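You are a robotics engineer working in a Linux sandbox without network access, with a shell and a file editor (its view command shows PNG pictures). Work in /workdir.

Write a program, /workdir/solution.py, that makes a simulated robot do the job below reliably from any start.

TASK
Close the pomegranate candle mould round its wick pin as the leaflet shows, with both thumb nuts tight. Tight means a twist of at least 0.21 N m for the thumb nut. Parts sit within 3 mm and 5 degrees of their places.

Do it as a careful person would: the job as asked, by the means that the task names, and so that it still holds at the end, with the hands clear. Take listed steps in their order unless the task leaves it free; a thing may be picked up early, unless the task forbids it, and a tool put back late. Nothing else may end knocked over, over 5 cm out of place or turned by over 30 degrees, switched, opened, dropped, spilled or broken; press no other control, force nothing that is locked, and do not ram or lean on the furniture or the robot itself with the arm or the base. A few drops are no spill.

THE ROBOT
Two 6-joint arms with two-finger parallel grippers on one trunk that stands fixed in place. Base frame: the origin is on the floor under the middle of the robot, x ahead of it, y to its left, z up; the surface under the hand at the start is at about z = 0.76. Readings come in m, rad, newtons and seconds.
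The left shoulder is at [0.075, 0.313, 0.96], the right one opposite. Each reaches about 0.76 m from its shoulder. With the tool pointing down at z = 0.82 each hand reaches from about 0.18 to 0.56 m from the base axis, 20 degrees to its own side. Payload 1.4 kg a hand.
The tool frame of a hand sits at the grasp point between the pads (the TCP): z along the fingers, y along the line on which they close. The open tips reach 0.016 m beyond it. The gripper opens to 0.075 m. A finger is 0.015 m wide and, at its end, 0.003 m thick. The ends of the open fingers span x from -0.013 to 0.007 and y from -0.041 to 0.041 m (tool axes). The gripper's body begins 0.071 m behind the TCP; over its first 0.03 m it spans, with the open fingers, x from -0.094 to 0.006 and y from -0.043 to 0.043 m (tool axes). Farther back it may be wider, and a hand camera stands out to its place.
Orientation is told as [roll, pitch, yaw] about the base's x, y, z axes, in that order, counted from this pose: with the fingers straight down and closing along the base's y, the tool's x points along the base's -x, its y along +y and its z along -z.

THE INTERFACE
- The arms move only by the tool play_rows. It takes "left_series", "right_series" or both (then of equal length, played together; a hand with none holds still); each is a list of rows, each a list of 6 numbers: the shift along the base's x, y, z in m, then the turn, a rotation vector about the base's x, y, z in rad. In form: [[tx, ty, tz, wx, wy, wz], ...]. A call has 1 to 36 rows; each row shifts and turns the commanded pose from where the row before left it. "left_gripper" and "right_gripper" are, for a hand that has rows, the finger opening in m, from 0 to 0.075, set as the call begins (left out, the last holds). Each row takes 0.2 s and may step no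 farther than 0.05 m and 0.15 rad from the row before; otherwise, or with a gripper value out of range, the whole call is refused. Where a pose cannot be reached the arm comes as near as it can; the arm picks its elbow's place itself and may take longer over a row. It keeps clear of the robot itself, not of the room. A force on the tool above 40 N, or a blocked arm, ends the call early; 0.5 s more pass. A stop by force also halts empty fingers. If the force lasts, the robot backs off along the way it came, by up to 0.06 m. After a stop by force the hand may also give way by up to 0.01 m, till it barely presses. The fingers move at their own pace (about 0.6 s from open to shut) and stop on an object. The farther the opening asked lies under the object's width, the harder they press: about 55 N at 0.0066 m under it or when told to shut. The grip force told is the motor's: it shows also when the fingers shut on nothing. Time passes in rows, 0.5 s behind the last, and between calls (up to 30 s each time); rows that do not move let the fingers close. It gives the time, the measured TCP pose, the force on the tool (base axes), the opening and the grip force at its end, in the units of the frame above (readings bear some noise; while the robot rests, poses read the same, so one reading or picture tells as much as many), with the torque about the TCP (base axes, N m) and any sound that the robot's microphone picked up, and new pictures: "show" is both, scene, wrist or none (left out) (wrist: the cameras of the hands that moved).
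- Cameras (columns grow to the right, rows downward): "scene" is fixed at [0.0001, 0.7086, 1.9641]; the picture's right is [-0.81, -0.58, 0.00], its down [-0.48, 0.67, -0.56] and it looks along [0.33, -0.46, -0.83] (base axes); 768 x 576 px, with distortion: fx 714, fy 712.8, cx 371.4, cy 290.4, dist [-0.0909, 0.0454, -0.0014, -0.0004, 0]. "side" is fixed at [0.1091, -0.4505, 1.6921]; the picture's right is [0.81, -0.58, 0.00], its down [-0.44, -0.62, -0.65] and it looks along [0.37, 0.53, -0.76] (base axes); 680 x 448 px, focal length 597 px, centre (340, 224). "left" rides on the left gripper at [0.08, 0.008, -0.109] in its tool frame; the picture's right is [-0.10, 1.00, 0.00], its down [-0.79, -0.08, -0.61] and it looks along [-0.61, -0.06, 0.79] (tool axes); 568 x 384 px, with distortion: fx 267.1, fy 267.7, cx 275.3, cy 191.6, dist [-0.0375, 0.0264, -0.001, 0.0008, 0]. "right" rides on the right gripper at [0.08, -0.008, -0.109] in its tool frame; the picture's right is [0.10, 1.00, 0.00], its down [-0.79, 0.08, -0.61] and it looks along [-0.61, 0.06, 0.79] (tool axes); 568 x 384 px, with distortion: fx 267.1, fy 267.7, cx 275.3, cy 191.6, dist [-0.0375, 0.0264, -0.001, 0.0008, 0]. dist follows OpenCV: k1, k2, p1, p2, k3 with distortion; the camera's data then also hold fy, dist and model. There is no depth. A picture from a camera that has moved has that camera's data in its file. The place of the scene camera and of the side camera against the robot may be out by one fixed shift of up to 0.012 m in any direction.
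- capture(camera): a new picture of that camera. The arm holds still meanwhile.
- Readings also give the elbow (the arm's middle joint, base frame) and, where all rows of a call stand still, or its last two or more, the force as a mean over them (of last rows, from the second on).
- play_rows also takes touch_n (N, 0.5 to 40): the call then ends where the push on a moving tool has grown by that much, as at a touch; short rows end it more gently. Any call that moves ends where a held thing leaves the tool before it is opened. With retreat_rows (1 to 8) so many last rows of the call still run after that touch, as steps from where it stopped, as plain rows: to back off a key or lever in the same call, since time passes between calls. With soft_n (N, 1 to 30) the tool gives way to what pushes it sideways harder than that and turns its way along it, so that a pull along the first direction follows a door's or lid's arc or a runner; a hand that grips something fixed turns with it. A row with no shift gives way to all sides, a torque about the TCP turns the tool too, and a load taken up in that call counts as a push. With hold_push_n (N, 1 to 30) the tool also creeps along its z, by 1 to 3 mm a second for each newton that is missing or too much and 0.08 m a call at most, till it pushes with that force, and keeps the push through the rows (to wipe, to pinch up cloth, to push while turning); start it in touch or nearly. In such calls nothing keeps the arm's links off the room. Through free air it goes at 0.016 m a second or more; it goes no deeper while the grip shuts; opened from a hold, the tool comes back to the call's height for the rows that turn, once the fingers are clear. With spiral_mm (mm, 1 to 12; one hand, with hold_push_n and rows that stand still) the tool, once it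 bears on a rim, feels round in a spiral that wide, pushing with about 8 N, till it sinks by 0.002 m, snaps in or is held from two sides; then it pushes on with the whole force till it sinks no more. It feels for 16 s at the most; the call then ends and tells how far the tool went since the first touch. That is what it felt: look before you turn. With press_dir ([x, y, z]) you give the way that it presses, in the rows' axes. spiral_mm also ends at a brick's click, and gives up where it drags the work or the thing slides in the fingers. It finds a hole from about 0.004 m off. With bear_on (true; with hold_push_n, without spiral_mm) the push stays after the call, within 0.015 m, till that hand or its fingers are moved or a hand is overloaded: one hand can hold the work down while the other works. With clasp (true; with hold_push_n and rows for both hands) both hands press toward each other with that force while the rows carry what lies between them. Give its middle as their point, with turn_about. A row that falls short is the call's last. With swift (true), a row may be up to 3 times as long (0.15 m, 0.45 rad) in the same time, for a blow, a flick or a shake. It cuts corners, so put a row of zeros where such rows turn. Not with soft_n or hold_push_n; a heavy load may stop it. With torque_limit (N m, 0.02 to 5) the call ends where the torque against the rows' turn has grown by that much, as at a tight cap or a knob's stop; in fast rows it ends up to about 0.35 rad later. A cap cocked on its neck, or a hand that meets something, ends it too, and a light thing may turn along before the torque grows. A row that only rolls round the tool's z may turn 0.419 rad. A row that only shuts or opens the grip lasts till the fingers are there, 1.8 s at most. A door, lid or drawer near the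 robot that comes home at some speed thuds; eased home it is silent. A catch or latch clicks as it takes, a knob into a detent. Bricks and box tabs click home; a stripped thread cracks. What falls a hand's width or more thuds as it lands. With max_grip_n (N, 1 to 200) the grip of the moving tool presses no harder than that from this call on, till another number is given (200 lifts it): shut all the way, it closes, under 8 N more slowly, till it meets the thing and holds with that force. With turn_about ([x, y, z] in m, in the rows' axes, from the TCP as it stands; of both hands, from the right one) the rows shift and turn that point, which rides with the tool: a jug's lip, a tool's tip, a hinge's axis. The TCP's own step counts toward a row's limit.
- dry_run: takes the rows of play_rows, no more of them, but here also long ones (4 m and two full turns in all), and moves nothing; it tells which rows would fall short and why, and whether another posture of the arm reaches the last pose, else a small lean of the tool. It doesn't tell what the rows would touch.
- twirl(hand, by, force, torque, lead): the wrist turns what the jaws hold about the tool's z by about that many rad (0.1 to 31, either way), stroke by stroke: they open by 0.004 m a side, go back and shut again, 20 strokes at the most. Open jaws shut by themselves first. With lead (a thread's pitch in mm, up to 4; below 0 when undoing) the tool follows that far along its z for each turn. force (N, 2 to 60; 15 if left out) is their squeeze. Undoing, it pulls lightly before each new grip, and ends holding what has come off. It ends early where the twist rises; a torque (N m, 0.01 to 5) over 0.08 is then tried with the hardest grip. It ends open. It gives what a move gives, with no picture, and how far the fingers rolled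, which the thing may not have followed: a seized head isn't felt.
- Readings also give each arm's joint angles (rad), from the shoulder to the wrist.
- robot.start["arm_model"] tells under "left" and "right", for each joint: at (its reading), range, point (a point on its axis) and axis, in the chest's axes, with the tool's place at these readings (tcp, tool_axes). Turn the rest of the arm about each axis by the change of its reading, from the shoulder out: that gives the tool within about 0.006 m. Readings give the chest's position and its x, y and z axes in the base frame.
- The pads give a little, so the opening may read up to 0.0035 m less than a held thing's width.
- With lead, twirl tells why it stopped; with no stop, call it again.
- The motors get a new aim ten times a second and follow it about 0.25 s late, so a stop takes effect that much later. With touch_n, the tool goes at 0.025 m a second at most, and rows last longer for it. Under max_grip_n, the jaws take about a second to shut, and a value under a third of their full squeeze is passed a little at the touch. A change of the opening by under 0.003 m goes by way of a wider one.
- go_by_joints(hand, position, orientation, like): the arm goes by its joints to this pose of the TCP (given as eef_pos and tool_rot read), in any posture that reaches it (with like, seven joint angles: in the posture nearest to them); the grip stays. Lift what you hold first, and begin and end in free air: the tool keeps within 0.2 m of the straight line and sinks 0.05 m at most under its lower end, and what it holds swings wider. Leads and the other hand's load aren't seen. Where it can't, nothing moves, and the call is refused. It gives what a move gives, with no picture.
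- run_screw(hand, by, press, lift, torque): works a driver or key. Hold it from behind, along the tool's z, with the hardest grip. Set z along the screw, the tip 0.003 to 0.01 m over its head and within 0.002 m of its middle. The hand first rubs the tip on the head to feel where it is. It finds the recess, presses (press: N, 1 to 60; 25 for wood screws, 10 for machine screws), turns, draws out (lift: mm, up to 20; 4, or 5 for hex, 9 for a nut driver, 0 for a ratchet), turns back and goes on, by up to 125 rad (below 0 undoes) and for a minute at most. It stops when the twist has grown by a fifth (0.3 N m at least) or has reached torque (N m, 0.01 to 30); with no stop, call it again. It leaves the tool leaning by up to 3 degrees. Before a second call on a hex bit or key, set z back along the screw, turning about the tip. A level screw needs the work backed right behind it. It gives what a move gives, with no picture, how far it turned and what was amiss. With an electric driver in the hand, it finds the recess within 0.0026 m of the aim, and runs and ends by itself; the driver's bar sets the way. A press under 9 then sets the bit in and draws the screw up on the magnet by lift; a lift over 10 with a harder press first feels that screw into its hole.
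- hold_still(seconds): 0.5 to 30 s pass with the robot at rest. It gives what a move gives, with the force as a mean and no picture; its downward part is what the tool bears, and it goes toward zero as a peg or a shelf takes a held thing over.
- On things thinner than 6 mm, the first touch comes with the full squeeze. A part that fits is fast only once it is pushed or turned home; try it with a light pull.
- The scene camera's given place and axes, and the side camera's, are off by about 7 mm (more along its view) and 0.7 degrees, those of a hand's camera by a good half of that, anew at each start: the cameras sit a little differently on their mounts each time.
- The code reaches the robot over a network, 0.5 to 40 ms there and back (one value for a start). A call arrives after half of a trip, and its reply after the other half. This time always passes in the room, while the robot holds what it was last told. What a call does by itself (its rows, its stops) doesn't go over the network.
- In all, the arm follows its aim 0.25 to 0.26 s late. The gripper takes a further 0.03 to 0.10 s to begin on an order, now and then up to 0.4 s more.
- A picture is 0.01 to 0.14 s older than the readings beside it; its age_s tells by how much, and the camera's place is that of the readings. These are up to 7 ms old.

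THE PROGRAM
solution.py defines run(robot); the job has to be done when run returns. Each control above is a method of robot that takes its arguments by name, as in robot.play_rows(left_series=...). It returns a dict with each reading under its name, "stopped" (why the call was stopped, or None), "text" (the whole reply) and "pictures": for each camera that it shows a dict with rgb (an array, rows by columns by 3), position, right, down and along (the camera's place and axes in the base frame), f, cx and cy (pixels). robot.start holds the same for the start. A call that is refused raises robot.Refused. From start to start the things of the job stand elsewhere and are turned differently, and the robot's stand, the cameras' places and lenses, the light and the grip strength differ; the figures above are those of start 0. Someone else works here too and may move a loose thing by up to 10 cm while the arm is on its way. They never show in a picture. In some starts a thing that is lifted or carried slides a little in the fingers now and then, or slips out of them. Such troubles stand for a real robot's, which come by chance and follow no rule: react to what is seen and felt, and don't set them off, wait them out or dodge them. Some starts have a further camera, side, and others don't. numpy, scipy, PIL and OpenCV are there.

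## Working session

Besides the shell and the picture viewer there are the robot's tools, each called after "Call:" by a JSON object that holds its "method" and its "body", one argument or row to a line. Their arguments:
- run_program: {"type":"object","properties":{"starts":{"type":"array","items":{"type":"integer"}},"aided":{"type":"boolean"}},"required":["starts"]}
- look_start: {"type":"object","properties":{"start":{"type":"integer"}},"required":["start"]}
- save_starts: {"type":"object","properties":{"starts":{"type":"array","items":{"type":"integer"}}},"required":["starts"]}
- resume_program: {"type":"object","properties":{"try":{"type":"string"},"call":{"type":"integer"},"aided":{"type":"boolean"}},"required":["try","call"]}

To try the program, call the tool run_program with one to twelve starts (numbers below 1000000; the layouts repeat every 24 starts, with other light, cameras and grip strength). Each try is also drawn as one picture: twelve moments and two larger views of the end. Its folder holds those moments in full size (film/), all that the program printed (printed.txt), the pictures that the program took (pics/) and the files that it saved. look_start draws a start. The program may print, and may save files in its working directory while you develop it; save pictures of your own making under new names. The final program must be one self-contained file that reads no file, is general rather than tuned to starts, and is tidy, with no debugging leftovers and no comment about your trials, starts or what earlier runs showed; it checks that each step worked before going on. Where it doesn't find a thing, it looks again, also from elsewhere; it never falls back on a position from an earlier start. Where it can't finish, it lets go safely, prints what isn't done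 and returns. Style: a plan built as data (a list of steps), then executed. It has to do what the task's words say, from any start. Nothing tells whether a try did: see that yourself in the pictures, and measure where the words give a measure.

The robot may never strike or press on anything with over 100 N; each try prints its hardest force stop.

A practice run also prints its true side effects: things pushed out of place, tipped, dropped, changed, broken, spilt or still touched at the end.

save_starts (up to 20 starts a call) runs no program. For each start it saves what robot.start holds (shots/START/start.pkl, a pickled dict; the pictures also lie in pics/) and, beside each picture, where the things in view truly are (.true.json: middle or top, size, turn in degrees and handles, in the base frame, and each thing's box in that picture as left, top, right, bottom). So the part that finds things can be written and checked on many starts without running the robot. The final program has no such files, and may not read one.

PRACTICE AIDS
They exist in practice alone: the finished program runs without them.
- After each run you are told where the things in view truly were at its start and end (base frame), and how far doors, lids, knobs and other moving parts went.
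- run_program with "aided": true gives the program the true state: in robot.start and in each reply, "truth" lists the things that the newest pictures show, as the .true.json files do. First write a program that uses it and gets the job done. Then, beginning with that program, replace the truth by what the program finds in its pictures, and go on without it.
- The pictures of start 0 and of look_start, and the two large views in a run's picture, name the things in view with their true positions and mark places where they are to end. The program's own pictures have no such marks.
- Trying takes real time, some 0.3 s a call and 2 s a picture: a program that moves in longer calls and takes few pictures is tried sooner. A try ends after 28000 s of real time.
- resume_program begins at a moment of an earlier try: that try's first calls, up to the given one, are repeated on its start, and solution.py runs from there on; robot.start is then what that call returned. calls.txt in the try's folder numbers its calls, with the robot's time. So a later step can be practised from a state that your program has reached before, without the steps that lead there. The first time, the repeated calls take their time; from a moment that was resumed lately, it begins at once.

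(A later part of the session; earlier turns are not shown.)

```bash
cd /workdir; ls; wc -l src/*; cat mk.sh build.sh; cat ed.py
```

```text
build.sh
c6.pkl
c6.py
c7.py
c8.py
c9.py
cal.py
cal2.py
cal3.py
cal4.py
cal5.py
col.py
d1.py
d2.py
d3.py
data.py
dev.py
devfoot.py
e1.py
e2.py
ed.py
ex1.py
ex_base.py
f1.py
f2.py
fing.py
fing2.py
fits.pkl
g1.py
g2.py
geo.py
kin.py
lib.py
mk.sh
mo.py
mont.py
off.py
p1.py
p2.py
p3.py
p4.py
p5.py
p6.py
pics
q1.py
q2.py
runs
shots
solution.py
src
src_old
src_v1
src_v2
src_v4
start0
t1.py
t2.py
t3.py
t4.py
tab.py
v
x1.py
x2.py
x3.py
x4.py
x5.py
x6.py
x7.py
xb.py
xdrop.py
   22 src/00_head.py
   89 src/10_geometry.py
  172 src/20_shapes.py
  221 src/30_vision.py
  225 src/40_arm.py
   88 src/50_belief.py
  302 src/60_scene.py
  249 src/70_handling.py
  224 src/80_job.py
 1592 total
#!/bin/bash
cd /workdir; sh build.sh; cat lib.py devfoot.py $1 > solution.py; python3 -c "import ast;ast.parse(open('solution.py').read())"
#!/bin/bash
cd /workdir; cat src/[0-9]*.py > lib.py
def sub(p,*pairs):
    p='/workdir/'+p; s=open(p).read()
    for a,b in zip(pairs[::2],pairs[1::2]):
        assert s.count(a)==1,(s.count(a),a); s=s.replace(a,b)
    open(p,'w').write(s)
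def cut(p,start,end,new):
    p='/workdir/'+p; s=open(p).read(); assert s.count(start)==1,(s.count(start),start)
    i=s.index(start); j=s.index(end,i+len(start)) if end else len(s); open(p,'w').write(s[:i]+new+s[j:])
```

```bash
cd /workdir; cat src/00_head* src/10_geometry* src/20_shapes* src/30_vision*
```

```text
"""Close the pomegranate candle mould round its wick pin and tighten both thumb nuts.

The hands' cameras find each part by laying a model of its edges on their pictures. The same
pictures correct what the soft joints report. Every grasp is chosen so that the part can be set
down as it has to be, if need be by way of a rest on the table.
"""
from collections import Counter, namedtuple
from dataclasses import dataclass, replace
from itertools import product

import cv2
import numpy as np
from numpy.linalg import inv, norm
from scipy.linalg import block_diag
from scipy.spatial.transform import Rotation

MM, DEG = 1e-3, np.pi / 180
TABLE = 0.76


class Setback(Exception):
    """A step did not work out."""


# ---------------------------------------------------------------- geometry
# A pose is a 4 x 4 matrix; a step is a shift and a rotation vector.

def rot(vector):
    return cv2.Rodrigues(np.asarray(vector, float))[0]


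def rotvec(matrix):
    return Rotation.from_matrix(matrix.reshape(-1, 3, 3)).as_rotvec().reshape(matrix.shape[:-1])


def pose(matrix, point=(0, 0, 0)):
    result = np.eye(4)
    result[:3, :3], result[:3, 3] = matrix, point
    return result


def shift(x=0.0, y=0.0, z=0.0):
    return pose(np.eye(3), (x, y, z))


def turn(x=0.0, y=0.0, z=0.0):
    return pose(rot((x, y, z)))


def spins(count):
    return np.array([turn(z=2 * np.pi * i / count) for i in range(count)])


def apply(T, points):
    return np.asarray(points, float) @ T[:3, :3].T + T[:3, 3]


def nudged(T, step):
    """T after a step in its own axes."""
    return T @ pose(rot(step[3:]), step[:3])


def step_between(A, B):
    """The step from A to B in the axes of A."""
    D = inv(A) @ B
    return np.r_[D[:3, 3], rotvec(D[:3, :3])]


def gap_between(A, B):
    """The step from A to B in the base's axes, as a row takes it."""
    return np.concatenate([B[..., :3, 3] - A[..., :3, 3], rotvec(B[..., :3, :3] @ A[..., :3, :3].swapaxes(-1, -2))], -1)


def cross_matrix(vector):
    return np.cross(np.eye(3), vector)


def adjoint(T):
    """Turns a step of the pose T into the step of the frame that T is given in."""
    R = T[:3, :3]
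    return np.block([[R, cross_matrix(T[:3, 3]) @ R], [0 * R, R]])


def unit(vector):
    return np.asarray(vector, float) / (norm(vector, axis=-1, keepdims=True) + 1e-12)


def heading(vector):
    return np.arctan2(vector[..., 1], vector[..., 0])


def tilt(T):
    return np.arccos(np.clip(T[2, 2], -1, 1))


def upright(T):
    return shift(*T[:3, 3]) @ turn(z=heading(T[:3, 0]))


def hand_pose(point, yaw, pitch):
    """Fingers down at the point and leaning ahead by the pitch; the camera is behind them, seen along the yaw."""
    return shift(*point) @ turn(z=yaw) @ turn(y=np.pi - pitch)


def spread(millimetres, degrees):
    """How well a pose is known along and about its three axes."""
    return np.r_[np.ones(3) * millimetres * MM, np.ones(3) * degrees * DEG]


def stiffness(millimetres, degrees):
    return np.diag(spread(millimetres, degrees) ** -2.0)


# ---------------------------------------------------------------- the parts' shapes
# A part's frame has its origin in the middle of its underside and z upward. Its sizes are in mm.
# An edge is a row of points with their directions; which edges show depends on where the eye is.

PLATE_TOP, STUD_TOP, STUD_X = 14.0, 85.0, 46.2
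LOWER_TOP, UPPER_TOP, CAVITY_FLOOR = 34.0, 30.0, 12.0
NUT_TOP, HOLDER_TOP, PIN_LENGTH = 18.0, 22.0, 85.0


def line(a, b, count):
    a, b = np.array(a, float), np.array(b, float)
    return np.c_[a + np.linspace(0, 1, count)[:, None] * (b - a), np.tile(unit(b - a), (count, 1))]


def ring(x, z, radius, count, facing=None, least=0.0):
    """A level circle, or only the part of it whose outside faces the given way."""
    angle = np.arange(count) * 2 * np.pi / count
    out = np.c_[np.cos(angle), np.sin(angle), 0 * angle]
    edge = np.c_[(x, 0, z) + radius * out, -out[:, 1], out[:, 0], out[:, 2]]
    return edge if facing is None else edge[out[:, :2] @ unit(facing[:2]) > least]


def rim(length, width, z, corner, count, eye=None):
    """A level rectangle without its corners, or only the sides that the eye looks at."""
    edges = [np.zeros((0, 6))]
    for sx, sy in ((1, 0), (-1, 0), (0, 1), (0, -1)):
        middle = np.array([sx * length, sy * width, z])
        half = np.array([sy * (length - corner), sx * (width - corner), 0])
        if eye is None or (eye - middle) @ (sx, sy, 0) > 0.2 * abs(eye[2] - z):
            edges.append(line(middle - half, middle + half, int(count * norm(half) / length) + 2))
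    return np.vstack(edges)


def flanks(x, radius, low, high, eye, count):
    """The two outlines of an upright rod."""
    side = radius * unit([-eye[1], eye[0] - x])
    return np.vstack([line((x + s[0], s[1], low), (x + s[0], s[1], high), count) for s in (side, -side)])


def drum(radius, low, high, eye, count):
    """The whole outline of an upright cylinder."""
    top, bottom = ring(0, high, radius, count), ring(0, low, radius, count)
    facing = top[:, :2] @ eye[:2] > radius ** 2
    sides = flanks(0, radius, low + 2, high - 2, eye, int(4.5 * norm(unit(eye)[:2])))
    return np.vstack([top[facing != (eye[2] > high)], bottom[facing != (eye[2] < low)], sides])


def plate_edges(eye):
    edges = [rim(80, 49.8, PLATE_TOP, 4, 26)]
    for x in (STUD_X, -STUD_X):
        to_eye = eye - (x, 0, 0)
        edges += [flanks(x, 3.9, PLATE_TOP + 2, STUD_TOP - 3, eye, 19), ring(x, STUD_TOP - 1, 3.4, 12, -to_eye, 0.3),
                  ring(x, PLATE_TOP, 3.9, 12, to_eye, 0.3)]
    return edges


def half_edges(eye, top, middle):
    return [rim(61.1, 29, top, 6, 26), rim(61.1, 29, 0.8, 6, 14, eye), ring(STUD_X, top, 4.65, 20),
            ring(-STUD_X, top, 4.65, 20), ring(0, top, middle, int(middle + 24))]


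def in_sight(edge, radius, low, high, eye):
    """The points of the edge that an upright cylinder doesn't hide."""
    probes = edge[:, :3] + np.arange(2, 30, 2)[:, None, None] * unit(eye - edge[:, :3])
    return edge[~((norm(probes[..., :2], axis=2) < radius) & (probes[..., 2] > low) & (probes[..., 2] < high)).any(0)]


def nut_edges(eye):
    head, boss = [drum(14, 8.9, NUT_TOP - 1, eye, 40)], [drum(9, 0, 8.9, eye, 24)]
    if unit(eye - (0, 0, NUT_TOP))[2] > 0.15:
        head.append(ring(0, NUT_TOP, 4.25, 16))
    if unit(eye)[2] < -0.15:
        head.append(ring(0, 8.9, 13.3, 40, eye, 0.2))
        boss += [ring(0, 0, 8.7, 24, eye, 0.2), ring(0, 0, 4.25, 16)]
    return [in_sight(np.vstack(head), 9.5, 0, 8.9, eye), in_sight(np.vstack(boss), 15, 8.9, NUT_TOP, eye)]


def holder_edges(eye):
    return [rim(16, 16, HOLDER_TOP, 2, 10), rim(16, 16, 0, 2, 8, eye), ring(0, HOLDER_TOP, 2.8, 12, eye, -0.6)]


def pin_edges(eye):
    return [flanks(0, 1.45, 2, PIN_LENGTH - 2, eye, 28), ring(0, 0.3, 1.2, 24, eye, 0.8), ring(0, PIN_LENGTH - 0.3, 1.2, 24, -eye, 0.8)]


def box(length, width, top, x=0.0):
    return np.array([(x - length, -width, 0), (x + length, width, top)]) * MM


def corners(length, width, top):
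    return np.array([(x, y, z) for x in (length, -length) for y in (width, -width) for z in (0, top)]) * MM


def grasps(places, leans, reach, yaws=(0,)):
    """The hand's poses in a part's frame: the point so far beyond the TCP lies at one of the places."""
    return np.array([hand_pose(np.array(place) * MM, yaw, lean * DEG) @ shift(z=-reach * MM)
                     for place in places for yaw in yaws for lean in leans])


@dataclass(eq=False)
class Shape:
    name: str
    edges: object
    hull: object = None  # corners of a convex body round it
    boxes: tuple = ()  # the room that it takes up
    drops: object = ()  # wax drops on it
    colour: str = ""
    lies: tuple = ((0, 360),)  # ways to lie on a table: its tilt, and after what turn it looks the same again
    tips: tuple = ()  # likewise, ways to be let go so that it tips over into one of those
    twins: object = None  # turns that map it on itself
    grasps: object = None
    width: float = 0.0
    screens: tuple = ()  # what stands round it: poses in its frame, each with a box

    def rests(self, lie, every):
        """Poses in which it lies that way on the level z = 0, its middle over the origin, every so many degrees."""
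        lean, period = lie
        points = apply(turn(y=lean * DEG), self.hull)
        resting = shift(-points[:, 0].mean(), 0, -points[:, 2].min()) @ turn(y=lean * DEG)
        return np.array([turn(z=yaw * DEG) @ resting for yaw in range(0, max(period, 1), every)])


def half_grasps(top):
    return grasps([(x, 0, top - depth) for x, depth in ((0, 11), (-14, 11), (14, 11), (0, 4), (-20, 4), (20, 4))], LEANS, 0, (0, np.pi))


LEANS = range(-30, 50, 5)
PLATE = Shape("clamp plate", plate_edges, corners(80, 50, PLATE_TOP),
              (box(80, 50, PLATE_TOP), box(4, 4, STUD_TOP, STUD_X), box(4, 4, STUD_TOP, -STUD_X)),
              np.array([(-20.3, -38.9, PLATE_TOP), (-11.3, -41.8, PLATE_TOP), (68.4, 20.5, PLATE_TOP)]) * MM)
LOWER = Shape("lower mould half", lambda eye: half_edges(eye, LOWER_TOP, 23), corners(61, 29, LOWER_TOP), (box(61, 29, LOWER_TOP),),
              colour="pink", lies=((0, 180),), twins=spins(2), width=58 * MM, grasps=half_grasps(LOWER_TOP))
UPPER = Shape("upper mould half", lambda eye: half_edges(eye, UPPER_TOP, 12.2), corners(61, 29, UPPER_TOP), (box(61, 29, UPPER_TOP),),
              np.array([(18.2, -11.8, UPPER_TOP), (22.1, -18.9, UPPER_TOP), (-17.1, 14.3, UPPER_TOP)]) * MM,
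              colour="pink", twins=spins(1), width=58 * MM, grasps=half_grasps(UPPER_TOP + 1))
NUT = Shape("thumb nut", nut_edges, np.vstack([ring(0, z, r, 12)[:, :3] for z, r in ((0, 9), (9, 14), (NUT_TOP, 14))]) * MM,
            (box(12.5, 12.5, NUT_TOP),), colour="yellow", lies=((0, 0), (62, 360), (90, 360), (180, 0)), tips=((25, 360), (110, 360)),
            twins=spins(36), width=28 * MM,
            grasps=np.vstack([grasps([(0, 0, 13)], range(-95, 100, 5), 9.5), grasps([(0, 0, 8.5)], range(100, 265, 5), 9.5)]))
HOLDER = Shape("pin holder", holder_edges, corners(16, 16, HOLDER_TOP), (box(16, 16, HOLDER_TOP),), colour="yellow", lies=((0, 90),))
PIN = Shape("wick pin", pin_edges, corners(1.1, 1.1, PIN_LENGTH), (box(1.5, 1.5, PIN_LENGTH),), lies=((90, 180),),
            twins=np.vstack([spins(36), spins(36) @ shift(z=PIN_LENGTH * MM) @ turn(x=np.pi)]), width=3 * MM,
            grasps=np.vstack([grasps([(0, 0, 55)], range(5, 50, 5), 0)]
                             + [grasps([(0, 0, 70)], (lean - 90, lean + 90), 15 + 7 * np.tan(abs(lean) * DEG)) for lean in LEANS]))

# The hand, in the tool's frame. A finger's y counts from its pad.
FINGER = np.array([(7, 2, 16), (7, 25, -54), (7, 0, 16), (7, 0, -75), (-6, 2, 16), (-60, 20, -46), (-6, 0, 16), (-60, 0, -46),
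                   (7, 25, -75), (-80, 0, -75), (-80, 22, -75)]) * MM
FINGER_EDGES = (((7, 24.6, -55.6), (6, 7.7, -12), 0.3, 12), ((6, 7.7, -12), (7.8, 1.1, 16), 0.1, 10),
                ((-56.2, 2.3, -42.8), (-5.4, -0.4, 15.6), 0.3, 14), ((-5.4, -0.4, 15.6), (7.8, 1.1, 16), 0.2, 5))
PALM = np.array([(x, y, z) for x in (9, -94) for y in (46, -46) for z in (-66, -100)]) * MM
CAMERA_AT, CAMERA_SIZE = np.array([80, 0, -109]) * MM, 40 * MM


def both_fingers(points, opening):
    return [(np.asarray(points) + (0, opening / 2, 0)) * (1, side, 1) for side in (1, -1)]


def finger_shape(opening):
    edges = [line(a + first * (b - a), a + 0.9 * (b - a), count)
             for *ends, first, count in FINGER_EDGES for a, b in both_fingers(ends, opening / MM)]
    return Shape("fingers", lambda eye: edges)


def hand_body(opening):
    """Points all over the underside of the hand, and how far each should keep from things."""
    fingers = [np.linspace(finger[i], finger[i + 1], 14) for finger in both_fingers(FINGER, opening) for i in (0, 2, 4, 6)]
    palm = np.linspace(np.linspace(PALM[0], PALM[2], 9), np.linspace(PALM[4], PALM[6], 9), 9)
    fingers, palm = np.vstack(fingers), np.vstack(palm)
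    return np.vstack([fingers, palm, CAMERA_AT]), np.r_[np.zeros(len(fingers)), np.full(len(palm), 5 * MM), CAMERA_SIZE]


# ---------------------------------------------------------------- seeing

Fit = namedtuple("Fit", "pose info match seen")  # pose in the camera, its information, share of edges found, share in view
NO_FIT = Fit(np.eye(4), np.zeros((6, 6)), 0.0, 0.0)
GOOD_MATCH, SURE_MATCH = 0.42, 0.6
SWELL = 0.15 * MM  # how much wider or narrower than its shape a part may look


def unscreened(shape, points, eye):
    """Which of the shape's points the things round it leave in sight of the eye."""
    clear = np.ones(len(points), bool)
    for T, ends in shape.screens:
        start = apply(inv(T), eye)
        near, far = np.sort((ends[:, None] - start) / (apply(inv(T), points) - start + 1e-9), 0)
        clear &= near.max(1) > np.minimum(far.min(1), 0.98)
    return clear


def ridge_between(left, middle, right):
    """From 0 to 1: how clearly the middle colours differ from those to both sides in the same way."""
    contrast = np.sqrt(np.maximum(((middle - left) * (middle - right)).sum(-1), 0))
    return contrast / (contrast + 15)


class View:
    """One picture, with what is needed to lay shapes on it."""

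    def __init__(self, picture):
        self.rgb = picture["rgb"]
        self.size = np.array(self.rgb.shape[1::-1])
        self.focal = np.array([picture["f"], picture.get("fy", picture["f"])])
        self.centre = np.array([picture["cx"], picture["cy"]])
        self.dist = np.array(picture.get("dist", np.zeros(5)), float)
        axes = np.array([picture[name] for name in ("right", "down", "along")]).T
        self.camera = pose(Rotation.from_matrix(axes).as_matrix(), picture["position"])
        self.hidden, self.known = np.zeros((2, *self.rgb.shape[:2]), bool)
        smooth = cv2.GaussianBlur(self.rgb.astype(np.float32), (0, 0), 0.7)
        self.smooth = smooth = smooth * 130 / max(np.median(smooth[self.size[1] // 2:]), 30)
        gx, gy = self.slopes = [cv2.Scharr(smooth, -1, dx, 1 - dx) / 32 for dx in (1, 0)]
        grain = np.dstack([(gx * gx - gy * gy).sum(2), 2 * (gx * gy).sum(2)]) / ((gx * gx + gy * gy).sum(2, keepdims=True) + 50)
        self.grains = {0: grain}
        red, green, blue = np.log(smooth + 12).transpose(2, 0, 1)
        pink, yellow = (tint - np.median(tint) for tint in (red + blue - 2 * green, (red + green) / 2 - blue))
        self.colours = {"pink": pink > 0.16, "yellow": (yellow - pink > 0.25) & (yellow > 0.12)}
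        self.drops = self.find_drops(red - green, pink)

    @staticmethod
    def find_drops(redness, pink):
        """Middles of the small spots that are redder than all round them."""
        lift = cv2.morphologyEx(redness, cv2.MORPH_TOPHAT, cv2.getStructuringElement(cv2.MORPH_ELLIPSE, (21, 21)))
        peak = cv2.dilate(lift, np.ones((7, 7), np.uint8))
        count, labels, stats, _ = cv2.connectedComponentsWithStats(np.uint8((lift > 0.6 * peak) & (lift > 0.16) & (pink > 0.12)))
        rows, columns = np.nonzero(labels)
        label, weight = labels[rows, columns], (lift - 0.55 * peak)[rows, columns]
        sums = [np.bincount(label, weight * value, count) for value in (columns, rows, 1)]
        small = (stats[:, 2:4].max(1) < 20) & (sums[2] > 0)
        return np.c_[sums[0], sums[1]][small] / sums[2][small, None]

    def project(self, points):
        x, y = np.moveaxis(np.clip(points[..., :2] / np.maximum(points[..., 2:], 0.01), -3, 3), -1, 0)
        k1, k2, p1, p2, k3 = self.dist
        r = np.minimum(x * x + y * y, 2)
        gain = 1 + r * (k1 + r * (k2 + r * k3))
        bent = np.stack([x * gain + 2 * p1 * x * y + p2 * (r + 2 * x * x), y * gain + p1 * (r + 2 * y * y) + 2 * p2 * x * y], -1)
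        return bent * self.focal + self.centre

    def ray(self, pixel):
        point = np.r_[(pixel - self.centre) / self.focal, 1]
        for _ in range(4):
            point[:2] += (pixel - self.project(point)) / self.focal
        return unit(point)

    def on_level(self, pixel, height):
        """The place in the room at this height that the pixel shows."""
        way = self.camera[:3, :3] @ self.ray(pixel)
        return self.camera[:3, 3] + way * (height - self.camera[2, 3]) / min(way[2], -0.05)

    def outline(self, hulls, margin):
        """A mask of convex bodies that are given in the camera's frame."""
        mask = np.zeros(self.hidden.shape, np.uint8)
        for hull in hulls:
            cv2.fillConvexPoly(mask, cv2.convexHull(np.round(self.project(hull)).astype(np.int32)), 1)
        return cv2.dilate(mask, np.ones((2 * margin + 1,) * 2, np.uint8)) > 0

    def at(self, image, pixels):
        columns, rows = np.moveaxis(np.clip(np.round(pixels).astype(int), 0, self.size - 1), -1, 0)
        return image[rows, columns]

    def free(self, pixels):
        return ((pixels > 2) & (pixels < self.size - 3)).all(-1) & ~self.at(self.hidden, pixels)

    def shown(self, shape, T, points):
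        seen = apply(T, points)
        return self.free(self.project(seen)) & (seen[:, 2] > 0.03) & unscreened(shape, points, inv(T)[:3, 3])

    def motion(self, T, points):
        """How the points' pixels move with a small step of the pose T, and as the shape swells round its z."""
        x, y, z = apply(T, points).T
        lens = np.zeros((len(points), 2, 3))
        lens[:, 0, 0], lens[:, 1, 1], lens[:, 0, 2], lens[:, 1, 2] = 1 / z, 1 / z, -x / z ** 2, -y / z ** 2
        lens = lens * self.focal[:, None] @ T[:3, :3]
        return np.concatenate([lens, np.cross(points[:, None], lens), lens[..., :2] @ points[:, :2, None]], 2)

    def lay(self, shape, T):
        """The shape's edge points at the pose T, their pixels and the edges' normals in the picture."""
        edges = np.vstack(shape.edges(inv(T)[:3, 3] / MM))
        points = edges[:, :3] * MM
        pixels = self.project(apply(T, points))
        along = unit(self.project(apply(T, points + edges[:, 3:] * 1e-4)) - pixels)
        return points, pixels, np.c_[-along[:, 1], along[:, 0]]

    def edges_near(self, pixels, normals, reach):
        """Along each normal: where the picture has edges that run the right way, and how clear they are."""
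        steps = np.arange(-reach - 0.5, reach + 0.6, 0.5)
        probes = np.float32(pixels[:, None] + steps[:, None] * normals[:, None])
        gx, gy = (cv2.remap(slope, probes, None, cv2.INTER_CUBIC, borderMode=cv2.BORDER_REPLICATE) for slope in self.slopes)
        nx, ny = normals.T[:, :, None, None]
        across, along = norm(gx * nx + gy * ny, axis=2), norm(gy * nx - gx * ny, axis=2)
        before, here, after = across[:, :-2], across[:, 1:-1], across[:, 2:]
        fine = np.clip(0.5 * (before - after) / (before - 2 * here + after - 1e-6), -0.5, 0.5)
        clear = np.maximum(here ** 2 - 2 * along[:, 1:-1] ** 2, 0) / (here ** 2 + 25) * ((here > before) & (here >= after))
        return steps[1:-1] + 0.5 * fine, clear * (1 + np.minimum(here, 40) / 40) / 2

    def fit(self, shape, guess, prior, reach):
        """The pose near the guess at which the shape's edges and wax drops lie best on the picture."""
        T, drops = guess, np.reshape(shape.drops, (-1, 3))
        for width in (reach, max(reach / 2, 2), 2):
            points, pixels, normals = self.lay(shape, T)
            shown, spots = self.shown(shape, T, points), drops[self.shown(shape, T, drops)]
            if shown.sum() < 10:
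                return NO_FIT
            places, clear = self.edges_near(pixels[shown], normals[shown], width)
            slope = np.einsum("ni,nij->nj", normals[shown], self.motion(T, points[shown]))
            gaps, spot_slope = self.drops - self.project(apply(T, spots))[:, None], self.motion(T, spots)
            step, drift = np.zeros(7), np.r_[step_between(guess, T), 0]
            held = block_diag(prior, (norm(points[:, :2], axis=1).max() / SWELL) ** 2)
            for blur in np.geomspace(width / 2, max(width / 6, 0.5), 6):
                like = clear * np.exp(-0.5 * ((places - (slope @ step)[:, None]) / blur) ** 2)
                share = like / (like.sum(1, keepdims=True) + 0.15)
                spot_like = np.exp(-0.25 * ((gaps - (spot_slope @ step)[:, None]) ** 2).sum(2) / blur ** 2)
                spot_share = 10 * spot_like / (spot_like.sum(1, keepdims=True) + 0.1)
                info = slope.T * share.sum(1) @ slope + np.einsum("n,nij,nik->jk", spot_share.sum(1), spot_slope, spot_slope)
                pull = slope.T @ (share * places).sum(1) + np.einsum("nm,nmi,nij->j", spot_share, gaps, spot_slope)
                noise = (2 * blur) ** 2
                step = np.linalg.solve(info / noise + held, pull / noise - held @ drift)
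            T = nudged(T, step[:6])
        info = info[:6, :6] - np.outer(info[6, :6], info[6, :6]) / (info[6, 6] + held[6, 6])
        match = (share.sum() + spot_share.sum()) / (shown.sum() + 10 * len(spots))
        return Fit(T, info, match, shown.sum() / max(unscreened(shape, points, inv(T)[:3, 3]).sum(), 10))

    def patches(self, colour, size):
        """Places on the table where there is a patch of this colour and about this area."""
        mask = cv2.morphologyEx(np.uint8(self.colours[colour] & ~self.hidden & ~self.known), cv2.MORPH_OPEN, np.ones((3, 3), np.uint8))
        _, _, stats, middles = cv2.connectedComponentsWithStats(mask)
        places = [self.on_level(pixel, TABLE + 18 * MM) for pixel in middles[1:]]
        return [place for place, area in zip(places, stats[1:, 4])
                if 0.15 < area * (self.distance(place) / self.focal[0]) ** 2 / size < 5]

    def lying_pins(self, place):
        """Where round the place thin rods of the pin's length seem to lie: a score and a pose each, the best first."""
        reach, length = 150, int(PIN_LENGTH)
        size, middle = 2 * reach + 1, shift(*place[:2], TABLE + 7 * MM)
        grid = np.c_[np.mgrid[:size, :size].reshape(2, -1).T - reach, np.zeros(size ** 2)] * MM
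        pixels = np.float32(self.project(apply(inv(self.camera) @ middle, grid))).reshape(size, size, 2)
        from_above = np.dstack([cv2.remap(self.smooth, pixels, None, cv2.INTER_CUBIC), np.float32(self.free(pixels))])
        found = []
        for angle in np.arange(0, 180, 1.5):
            image = cv2.blur(cv2.warpAffine(from_above, cv2.getRotationMatrix2D((reach, reach), -angle, 1), (size, size)), (1, 5))
            shown, image = cv2.erode(image[..., 3], np.ones((1, 9))) > 0.9, image[..., :3]
            ridge = cv2.dilate(ridge_between(np.roll(image, 3, 1), image, np.roll(image, -3, 1)), np.ones((1, 2)))
            inside, outside = (cv2.blur(np.where(shown, ridge, np.float32(unseen)), (1, length // 4)) for unseen in (0, 0.7))
            body = np.array([np.roll(inside, round(length * part / 8), 0) for part in (-3, -1, 1, 3)])
            ends = np.array([np.roll(outside, round(length * part / 8), 0) for part in (-5.4, 5.4)])
            score = (body.mean(0) + body.min(0)) / 2 - (ends.mean(0) + ends.max(0)) / 2
            x, y = np.subtract(np.unravel_index(score.argmax(), score.shape), reach) * MM
            found.append((score.max(), middle @ turn(z=angle * DEG) @ shift(x, y) @ turn(y=np.pi / 2) @ shift(z=-length / 2 * MM)))
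        return sorted(found, key=lambda item: -item[0])

    def standing_pin(self, T, leans):
        """For each lean of a pin that stands at the pose T: how much its upper half differs from both sides of it."""
        heights = np.arange(44, PIN_LENGTH - 1) * MM
        axes = np.c_[leans, np.ones(len(leans))][:, None] * (heights[:, None] - 5 * MM) + (0, 0, 5 * MM)
        aside = unit(np.cross((0, 0, 1), inv(T)[:3, 3])) * MM
        pixels = [np.float32(self.project(apply(T, axes + step * aside))) for step in (-2.6, -0.7, 0.7, 2.6)]
        left, *inner, right = (cv2.remap(self.smooth, row, None, cv2.INTER_CUBIC) for row in pixels)
        return (ridge_between(left, np.mean(inner, 0), right) * self.free(pixels[1])).mean(1)

    def distance(self, place):
        return norm(place - self.camera[:3, 3])

    def slide(self, shape, T):
        """The pose T, slid over the picture to where the grain suits its edges best, and a score for that."""
        points, pixels, normals = (values[::2] for values in self.lay(shape, T))
        stride = int(np.clip(np.ptp(pixels, axis=0).max() / 60, 0, 3)) + 1
        if stride not in self.grains:
            self.grains[stride] = cv2.GaussianBlur(self.grains[0], (0, 0), 0.5 + 0.6 * stride)
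        slides = np.mgrid[-12:13, -12:13].reshape(2, -1).T * stride
        probes, (nx, ny) = pixels + slides[:, None], normals.T
        suits = (self.at(self.grains[stride], probes) * np.c_[nx * nx - ny * ny, 2 * nx * ny]).sum(2)
        scores = (suits * self.free(probes) * unscreened(shape, points, inv(T)[:3, 3])).mean(1) * stride ** 0.5
        middle = apply(T, shape.hull.mean(0))
        way = self.ray(self.project(middle) + slides[scores.argmax()])
        return scores.max(), shift(*way * middle[2] / way[2] - middle) @ T

    def search(self, shape, guesses, tries=8):
        """The best fit that the most promising of many rough poses in the room lead to."""
        ranked = sorted((self.slide(shape, inv(self.camera) @ T) for T in guesses), key=lambda item: -item[0])
        fits = [self.fit(shape, T, stiffness(10, 5), 7) for _, T in ranked[:tries]]
        ways = spins(2 if len(shape.drops) else 1)
        fits = [self.fit(shape, fit.pose @ way, stiffness(10, 5), 2) for fit in fits if fit.match for way in ways]
        return max([fit for fit in fits if fit.seen > 0.4 and self.coloured(shape, fit.pose) > 0.55] + [NO_FIT], key=lambda fit: fit.match)

    def coloured(self, shape, T):
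        """How much more of the shape's picture has its colour than of the band round it."""
        if not shape.colour:
            return 1.0
        inside, near, far = (self.outline([apply(T, shape.hull)], margin) & ~self.hidden for margin in (0, 2, 7))
        band, colour = far & ~near & ~self.known, self.colours[shape.colour]
        return (colour & inside).sum() / (inside.sum() + 1) - (colour & band).sum() / (band.sum() + 1)
```

```bash
cd /workdir; cat src/40_arm* src/50_belief*
```

```text
# ---------------------------------------------------------------- the arms

JOINTS = [0, 1, 3, 4, 5, 6]
OPEN = 0.075
CLEAR = TABLE + 0.115  # nothing among the parts stands as high as this
STILL = np.zeros(6)
MARGINS = np.array([0.05, 0.05, 0.52] + [0.05] * 9)  # what the joints should have left, downward and upward; a stretched elbow is unsteady
MOST_BEND = 2.35  # of the elbow; beyond it the hand meets the arm's own base
EASE_OUT = (0.45, 0.3, 0.17, 0.08)  # a move that ends slowly ends without overshoot
CRAMPED = 20.0  # the cost of a pose that leaves less
SAG = np.array([0, 2, 0.5, 7.5, 4, 0]) * DEG  # how far each joint gives, per metre of the hand's lever
WEIGHT_AT = (-0.03, 0, -0.11)
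# What the readings don't tell: joint offsets, a shift of the arm, the hand's mount, and a rest that changes with the posture.
WANDER = spread(0.7, 0.25)
ARM_SPREAD = np.r_[np.array([1.5, 1.5, 1.5, 3, 2]) * DEG, np.array([6, 6, 15]) * MM, spread(3, (0.5, 0.5, 2)), WANDER]


class Arm:
    """One arm: its kinematics, corrected by what its camera has shown, and its moves.

    The kinematics take any number of poses or of joint readings at once.
    """

    def __init__(self, robot, side):
        self.robot, self.side = robot, side
        model = robot.start["arm_model"][side]
        chest = pose(np.array(robot.start["chest axes"]).T, robot.start["chest position"])
        points = apply(chest, np.array(model["point"])[JOINTS])
        axes = unit(np.array(model["axis"])[JOINTS] @ chest[:3, :3].T)
        self.lines = np.stack([np.c_[axes, np.zeros(6)], np.c_[points, np.ones(6)]], -1)
        self.twists = [np.vstack([np.c_[cross_matrix(axis), np.cross(point, axis)], np.zeros(4)]) for axis, point in zip(axes, points)]
        self.shoulder = points[0]
        self.zero = np.array(model["at"])[JOINTS]
        self.limits = np.array(model["range"])[JOINTS].T + [[0.04, 0.04, 0.1, 0.04, 0.04, 0.04], [-0.04] * 6]
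        self.limits[1, 2] = MOST_BEND
        self.home = chest @ pose(Rotation.from_matrix(np.array(model["tool_axes"]).T).as_matrix(), model["tcp"])
        self.errors = np.zeros(len(ARM_SPREAD))
        self.load = self.in_hand = self.as_grasped = self.load_match = None
        self.steady, self.uses = True, 0
        self.read(robot.start)
        self.aim = self.seen_from = self.joints
        self.lens = inv(self.chain(self.joints)[0]) @ View(robot.start["pictures"][side]).camera

    def nudge(self, step):
        self.errors = self.errors + step

    def chain(self, joints):
        """The tool's pose as the robot reckons it, and how each joint moves it."""
        T, lines = np.broadcast_to(np.eye(4), joints.shape[:-1] + (4, 4)), []
        for angle, axis, twist in zip(np.moveaxis(joints - self.zero, -1, 0)[..., None, None], self.lines, self.twists):
            lines.append(T[..., :3, :] @ axis)
            T = T @ (np.eye(4) + np.sin(angle) * twist + (1 - np.cos(angle)) * (twist @ twist))
        T = T @ self.home
        axes, points = np.moveaxis(np.stack(lines, -3), -1, 0)
        return T, np.concatenate([np.cross(axes, T[..., None, :3, 3] - points), axes], -1)

    def fingers(self, joints=None, errors=None):
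        """Where the fingers truly are at these readings."""
        joints = self.joints if joints is None else joints
        errors = self.errors if errors is None else errors
        T, J = self.chain(joints)
        weight = T[..., :3, :3] @ WEIGHT_AT
        lever = J[..., 2] + J[..., 3] * weight[..., 1:2] - J[..., 4] * weight[..., :1]
        T = self.chain(joints + np.r_[errors[:5], 0] - SAG * lever)[0]
        return shift(*errors[5:8]) @ nudged(T, errors[8:14] + errors[14:])

    def bearing(self, point):
        return heading(np.asarray(point)[..., :2] - self.shoulder[:2])

    def converge(self, place, target, joints):
        for _ in range(14):
            gap = gap_between(place(joints), target)
            if np.abs(gap).max() < 2e-5:
                break
            J = self.chain(joints)[1]
            step = np.linalg.solve(J @ J.swapaxes(-1, -2) + 1e-5 * np.eye(6), J @ gap[..., None])[..., 0]
            joints = joints + step / np.maximum(2 * np.abs(step).max(-1, keepdims=True), 1)
            joints[..., 2] = np.maximum(joints[..., 2], 0.12)
        return joints, np.abs(gap).max(-1) < 1e-3

    def solve(self, target, near=None):
        """The readings at which the fingers truly have this pose, and each joint's room to its limits (below 0: out of reach)."""
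        if near is None:
            near = np.zeros(target.shape[:-2] + (6,)) + (self.zero[0], 0.7, 1.1, 1.2, np.pi / 2, 0)
            near[..., 0] += self.lines[0, 2, 0] * (self.bearing(target[..., :3, 3]) - self.bearing(self.home[:3, 3]))
            near[..., 5] = heading((inv(self.chain(near)[0]) @ target)[..., 0]) * np.sign(self.lines[5, :, 0] @ self.home[:, 2])
        joints, found = self.converge(self.fingers, target, near)
        return joints, np.where(found[..., None], np.concatenate([joints - self.limits[0], self.limits[1] - joints], -1), -1)

    def strain(self, target):
        """How awkward the pose is for the arm; infinite where it is out of reach."""
        room = self.solve(target)[1]
        cost = 0.7 * np.exp((MARGINS - np.maximum(room, 0)) / 0.12).sum(-1) + CRAMPED * (room < MARGINS).any(-1)
        return np.where(room.min(-1) > 0, cost, np.inf)

    def reach(self, target, near=None):
        joints, room = self.solve(target, near)
        if room.min() < -0.03:
            raise Setback(f"the {self.side} hand can't reach there")
        return joints

    def lacks(self, T):
        """How much higher than at this pose the hand and its load must be to pass over the parts."""
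        points, sizes = hand_body(self.opening)
        lowest = (apply(T, points)[:, 2] - sizes).min()
        if self.load:
            lowest = min(lowest, apply(T @ self.in_hand, self.load.shape.hull)[:, 2].min())
        return max(CLEAR - lowest, 0)

    def raised(self, T):
        return shift(z=self.lacks(T)) @ T

    def lifted(self, joints):
        """The readings that hold the hand over the parts: straight above as far as the joints allow, and the rest by the shoulder."""
        joints = np.clip(self.solve(self.raised(self.fingers(joints)), joints)[0], *self.limits)
        while self.lacks(self.fingers(joints)) > 2 * MM and joints[1] > self.limits[0, 1]:
            joints[1] -= 0.005
        return joints

    def read(self, reply):
        side, self.reply = self.side, reply
        self.reading = pose(Rotation.from_euler("xyz", reply[side + "_tool_rot"]).as_matrix(), reply[side + "_eef_pos"]) @ turn(y=np.pi)
        self.joints = self.converge(lambda q: self.chain(q)[0], self.reading, np.array(reply[side + "_joint angles"])[JOINTS])[0]
        self.opening = reply[side + "_grip_width"]

    def play(self, rows, opening=None, **options):
        """Plays the rows, and tells whether they all ran."""
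        if opening is not None:
            options[self.side + "_gripper"] = float(np.clip(opening, 0, OPEN))
        for first in range(0, len(rows), 36):
            options[self.side + "_series"] = np.array(rows[first:first + 36], float).tolist()
            try:
                self.read(self.robot.play_rows(**options))
            except self.robot.Refused as why:
                self.aim = self.joints
                raise Setback(f"a move was refused ({why})") from why
            stopped = self.reply["stopped"]
            if stopped:
                self.aim = self.joints
                self.read(self.robot.hold_still(seconds=0.5))
            if self.load and not self.holds(self.load.shape):
                thing, self.load = self.load, None
                thing.lose(self.fingers()[:3, 3])
                raise Setback(f"the {thing.name} slipped out of the fingers")
            if stopped:
                return False
        return True

    def holds(self, shape):
        return max(shape.width - 5 * MM, shape.width / 4) < self.opening < shape.width + max(3 * MM, shape.width / 6)

    def grip(self, opening):
        self.steady = False
        self.play([STILL] * 2, opening)

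    def settle(self):
        """Waits till the arm has stopped swinging."""
        for _ in range(4):
            if not self.steady:
                before = self.reading
                self.play([STILL])
                self.steady = (abs(gap_between(before, self.reading)) < spread(0.6, 0.25)).all()

    def felt(self, what):
        """The upright part of the force or the torque on the resting hand."""
        self.play([STILL] * 3)
        return self.reply[f"{self.side}_{what}"][2]

    def follow(self, path, pace=0.02, swing=0.1, trim=False, **options):
        """Through a list of joint readings, at no more than the pace (m) and the swing (rad) a row.

        With trim, which is for free air, the rows also make up for what the soft joints lag behind their aim.
        """
        if trim:
            self.settle()
        rows, before, self.steady = [], self.reading if trim else self.chain(self.aim)[0], False
        for joints in path:
            after = self.chain(joints)[0]
            gap = gap_between(before, after)
            count = int(max(norm(gap[:3]) / pace, norm(gap[3:]) / swing, abs(joints[2] - self.aim[2]) / (5 * pace))) + 1
            rows, before, self.aim = rows + [gap / count] * count, after, joints
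        return self.play(rows[:-1] + [share * rows[-1] for share in EASE_OUT], **options)

    def line(self, *targets, **options):
        """Straight from pose to pose."""
        path = [self.aim]
        for target in targets:
            path.append(self.reach(target, path[-1]))
        return self.follow(path[1:], **options)

    def lower(self, target, **options):
        """Down to the pose; tells whether the hand got there without coming to rest on something."""
        return self.line(target, **options) and self.fingers()[2, 3] < target[2, 3] + 6 * MM

    def rise(self, **options):
        self.follow([self.lifted(self.aim)], **options)

    def travel(self, target, **options):
        """Up, over the parts by the joints, and down to the pose."""
        goal = self.reach(target)
        first, last = self.lifted(self.aim), self.lifted(goal)
        way = np.linspace(first, last, int(np.abs(last - first).max() / 0.12) + 2)
        path = [self.lifted(joints) for joints in way] + [goal] if np.abs(goal - self.aim).max() > 0.02 else [goal]
        if not self.follow(path, 0.035, 0.14, **options):
            raise Setback(f"the {self.side} hand was stopped on its way")

    def look(self):
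        """A picture from this hand, with the hand itself marked as hiding what is behind it."""
        self.settle()
        view = View(self.robot.capture(camera=self.side)["pictures"][self.side])
        view.camera = self.fingers() @ self.lens
        view.hidden = view.outline([apply(inv(self.lens), hull) for hull in both_fingers(FINGER, self.opening) + [PALM]], 3)
        return view

    def find_fingers(self):
        """Measures where the camera sits against the fingers, and tells whether it could."""
        view, shape, prior = self.look(), finger_shape(self.opening), stiffness(5, 0.05)
        view.hidden[:] = False
        fits = [view.fit(shape, inv(self.lens) @ shift(*offset), prior, 12) for offset in product((-4 * MM, 0, 4 * MM), repeat=3)]
        fit = view.fit(shape, max(fits, key=lambda fit: fit.match).pose, prior, 3)
        if fit.match > SURE_MATCH:
            self.lens = inv(fit.pose)
        return fit.match > SURE_MATCH


# ---------------------------------------------------------------- what is known

FIT_NOISE = np.diag(spread(0.2, 0.15) ** 2)


class Thing:
    """A part. Its place is its pose on the base that it stands on, or in the room; None while it isn't found."""

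    def __init__(self, shape):
        self.shape, self.name = shape, shape.name
        self.base = self.place = self.last_at = None

    @property
    def pose(self):
        if self.base is None:
            return self.place
        return None if self.base.pose is None else self.base.pose @ self.place

    def nudge(self, step):
        if self.place is not None:
            self.place = nudged(self.place, step)

    def lose(self, point):
        self.base, self.place, self.last_at = None, None, point


class Belief:
    """A Kalman filter over the arms' hidden errors and the things' places."""

    def __init__(self):
        self.slots, self.cov = {}, np.zeros((0, 0))

    def reset(self, owner, doubt):
        if owner not in self.slots:
            self.slots[owner] = len(self.cov) + np.arange(len(doubt))
            self.cov = np.pad(self.cov, (0, len(doubt)))
        slot = self.slots[owner]
        self.cov[slot], self.cov[:, slot] = 0, 0
        self.loosen(owner, doubt)

    def loosen(self, owner, doubt):
        self.cov[self.slots[owner], self.slots[owner]] += np.square(doubt)

    def put(self, thing, place, doubt, base=None):
        thing.base, thing.place = base, place
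        self.reset(thing, doubt)

    def forget_posture(self, arm):
        """The part of an arm's error that goes with its posture fades as it moves on."""
        kept = np.exp(-norm(arm.joints - arm.seen_from))
        slot = self.slots[arm][-6:]
        self.cov[slot] *= kept
        self.cov[:, slot] *= kept
        self.cov[slot, slot] += (1 - kept ** 2) * WANDER ** 2
        arm.errors[-6:] *= kept
        arm.seen_from = arm.joints

    def expect(self, arm, thing):
        """The thing's pose in the hand's camera, how that changes with the state, and its covariance."""
        def in_camera(errors):
            return inv(arm.fingers(None, errors) @ arm.lens) @ thing.pose
        T, H = in_camera(arm.errors), np.zeros((6, len(self.cov)))
        H[:, self.slots[arm]] = np.array([step_between(T, in_camera(arm.errors + step)) / 1e-5 for step in 1e-5 * np.eye(len(arm.errors))]).T
        H[:, self.slots[thing]] = np.eye(6)
        if thing.base:
            H[:, self.slots[thing.base]] = adjoint(inv(thing.place))
        return T, H, H @ self.cov @ H.T

    def surprise(self, arm, thing, fit):
        """How many standard deviations the fit lies from what was expected."""
        T, _, cov = self.expect(arm, thing)
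        miss = step_between(fit.pose, T)
        return np.sqrt(abs(miss @ np.linalg.solve(np.eye(6) + fit.info @ (cov + FIT_NOISE), fit.info) @ miss))

    def correct(self, arm, thing, fit):
        info = np.linalg.solve(np.eye(6) + fit.info @ FIT_NOISE, fit.info)
        total = np.zeros(len(self.cov))
        for _ in range(3):
            T, H, cov = self.expect(arm, thing)
            gain = self.cov @ H.T @ np.linalg.solve(np.eye(6) + info @ cov, info)
            step = gain @ (H @ total - step_between(fit.pose, T)) - total
            total += step
            for owner, slot in self.slots.items():
                owner.nudge(step[slot])
        self.cov -= gain @ H @ self.cov
        self.cov = (self.cov + self.cov.T) / 2
```

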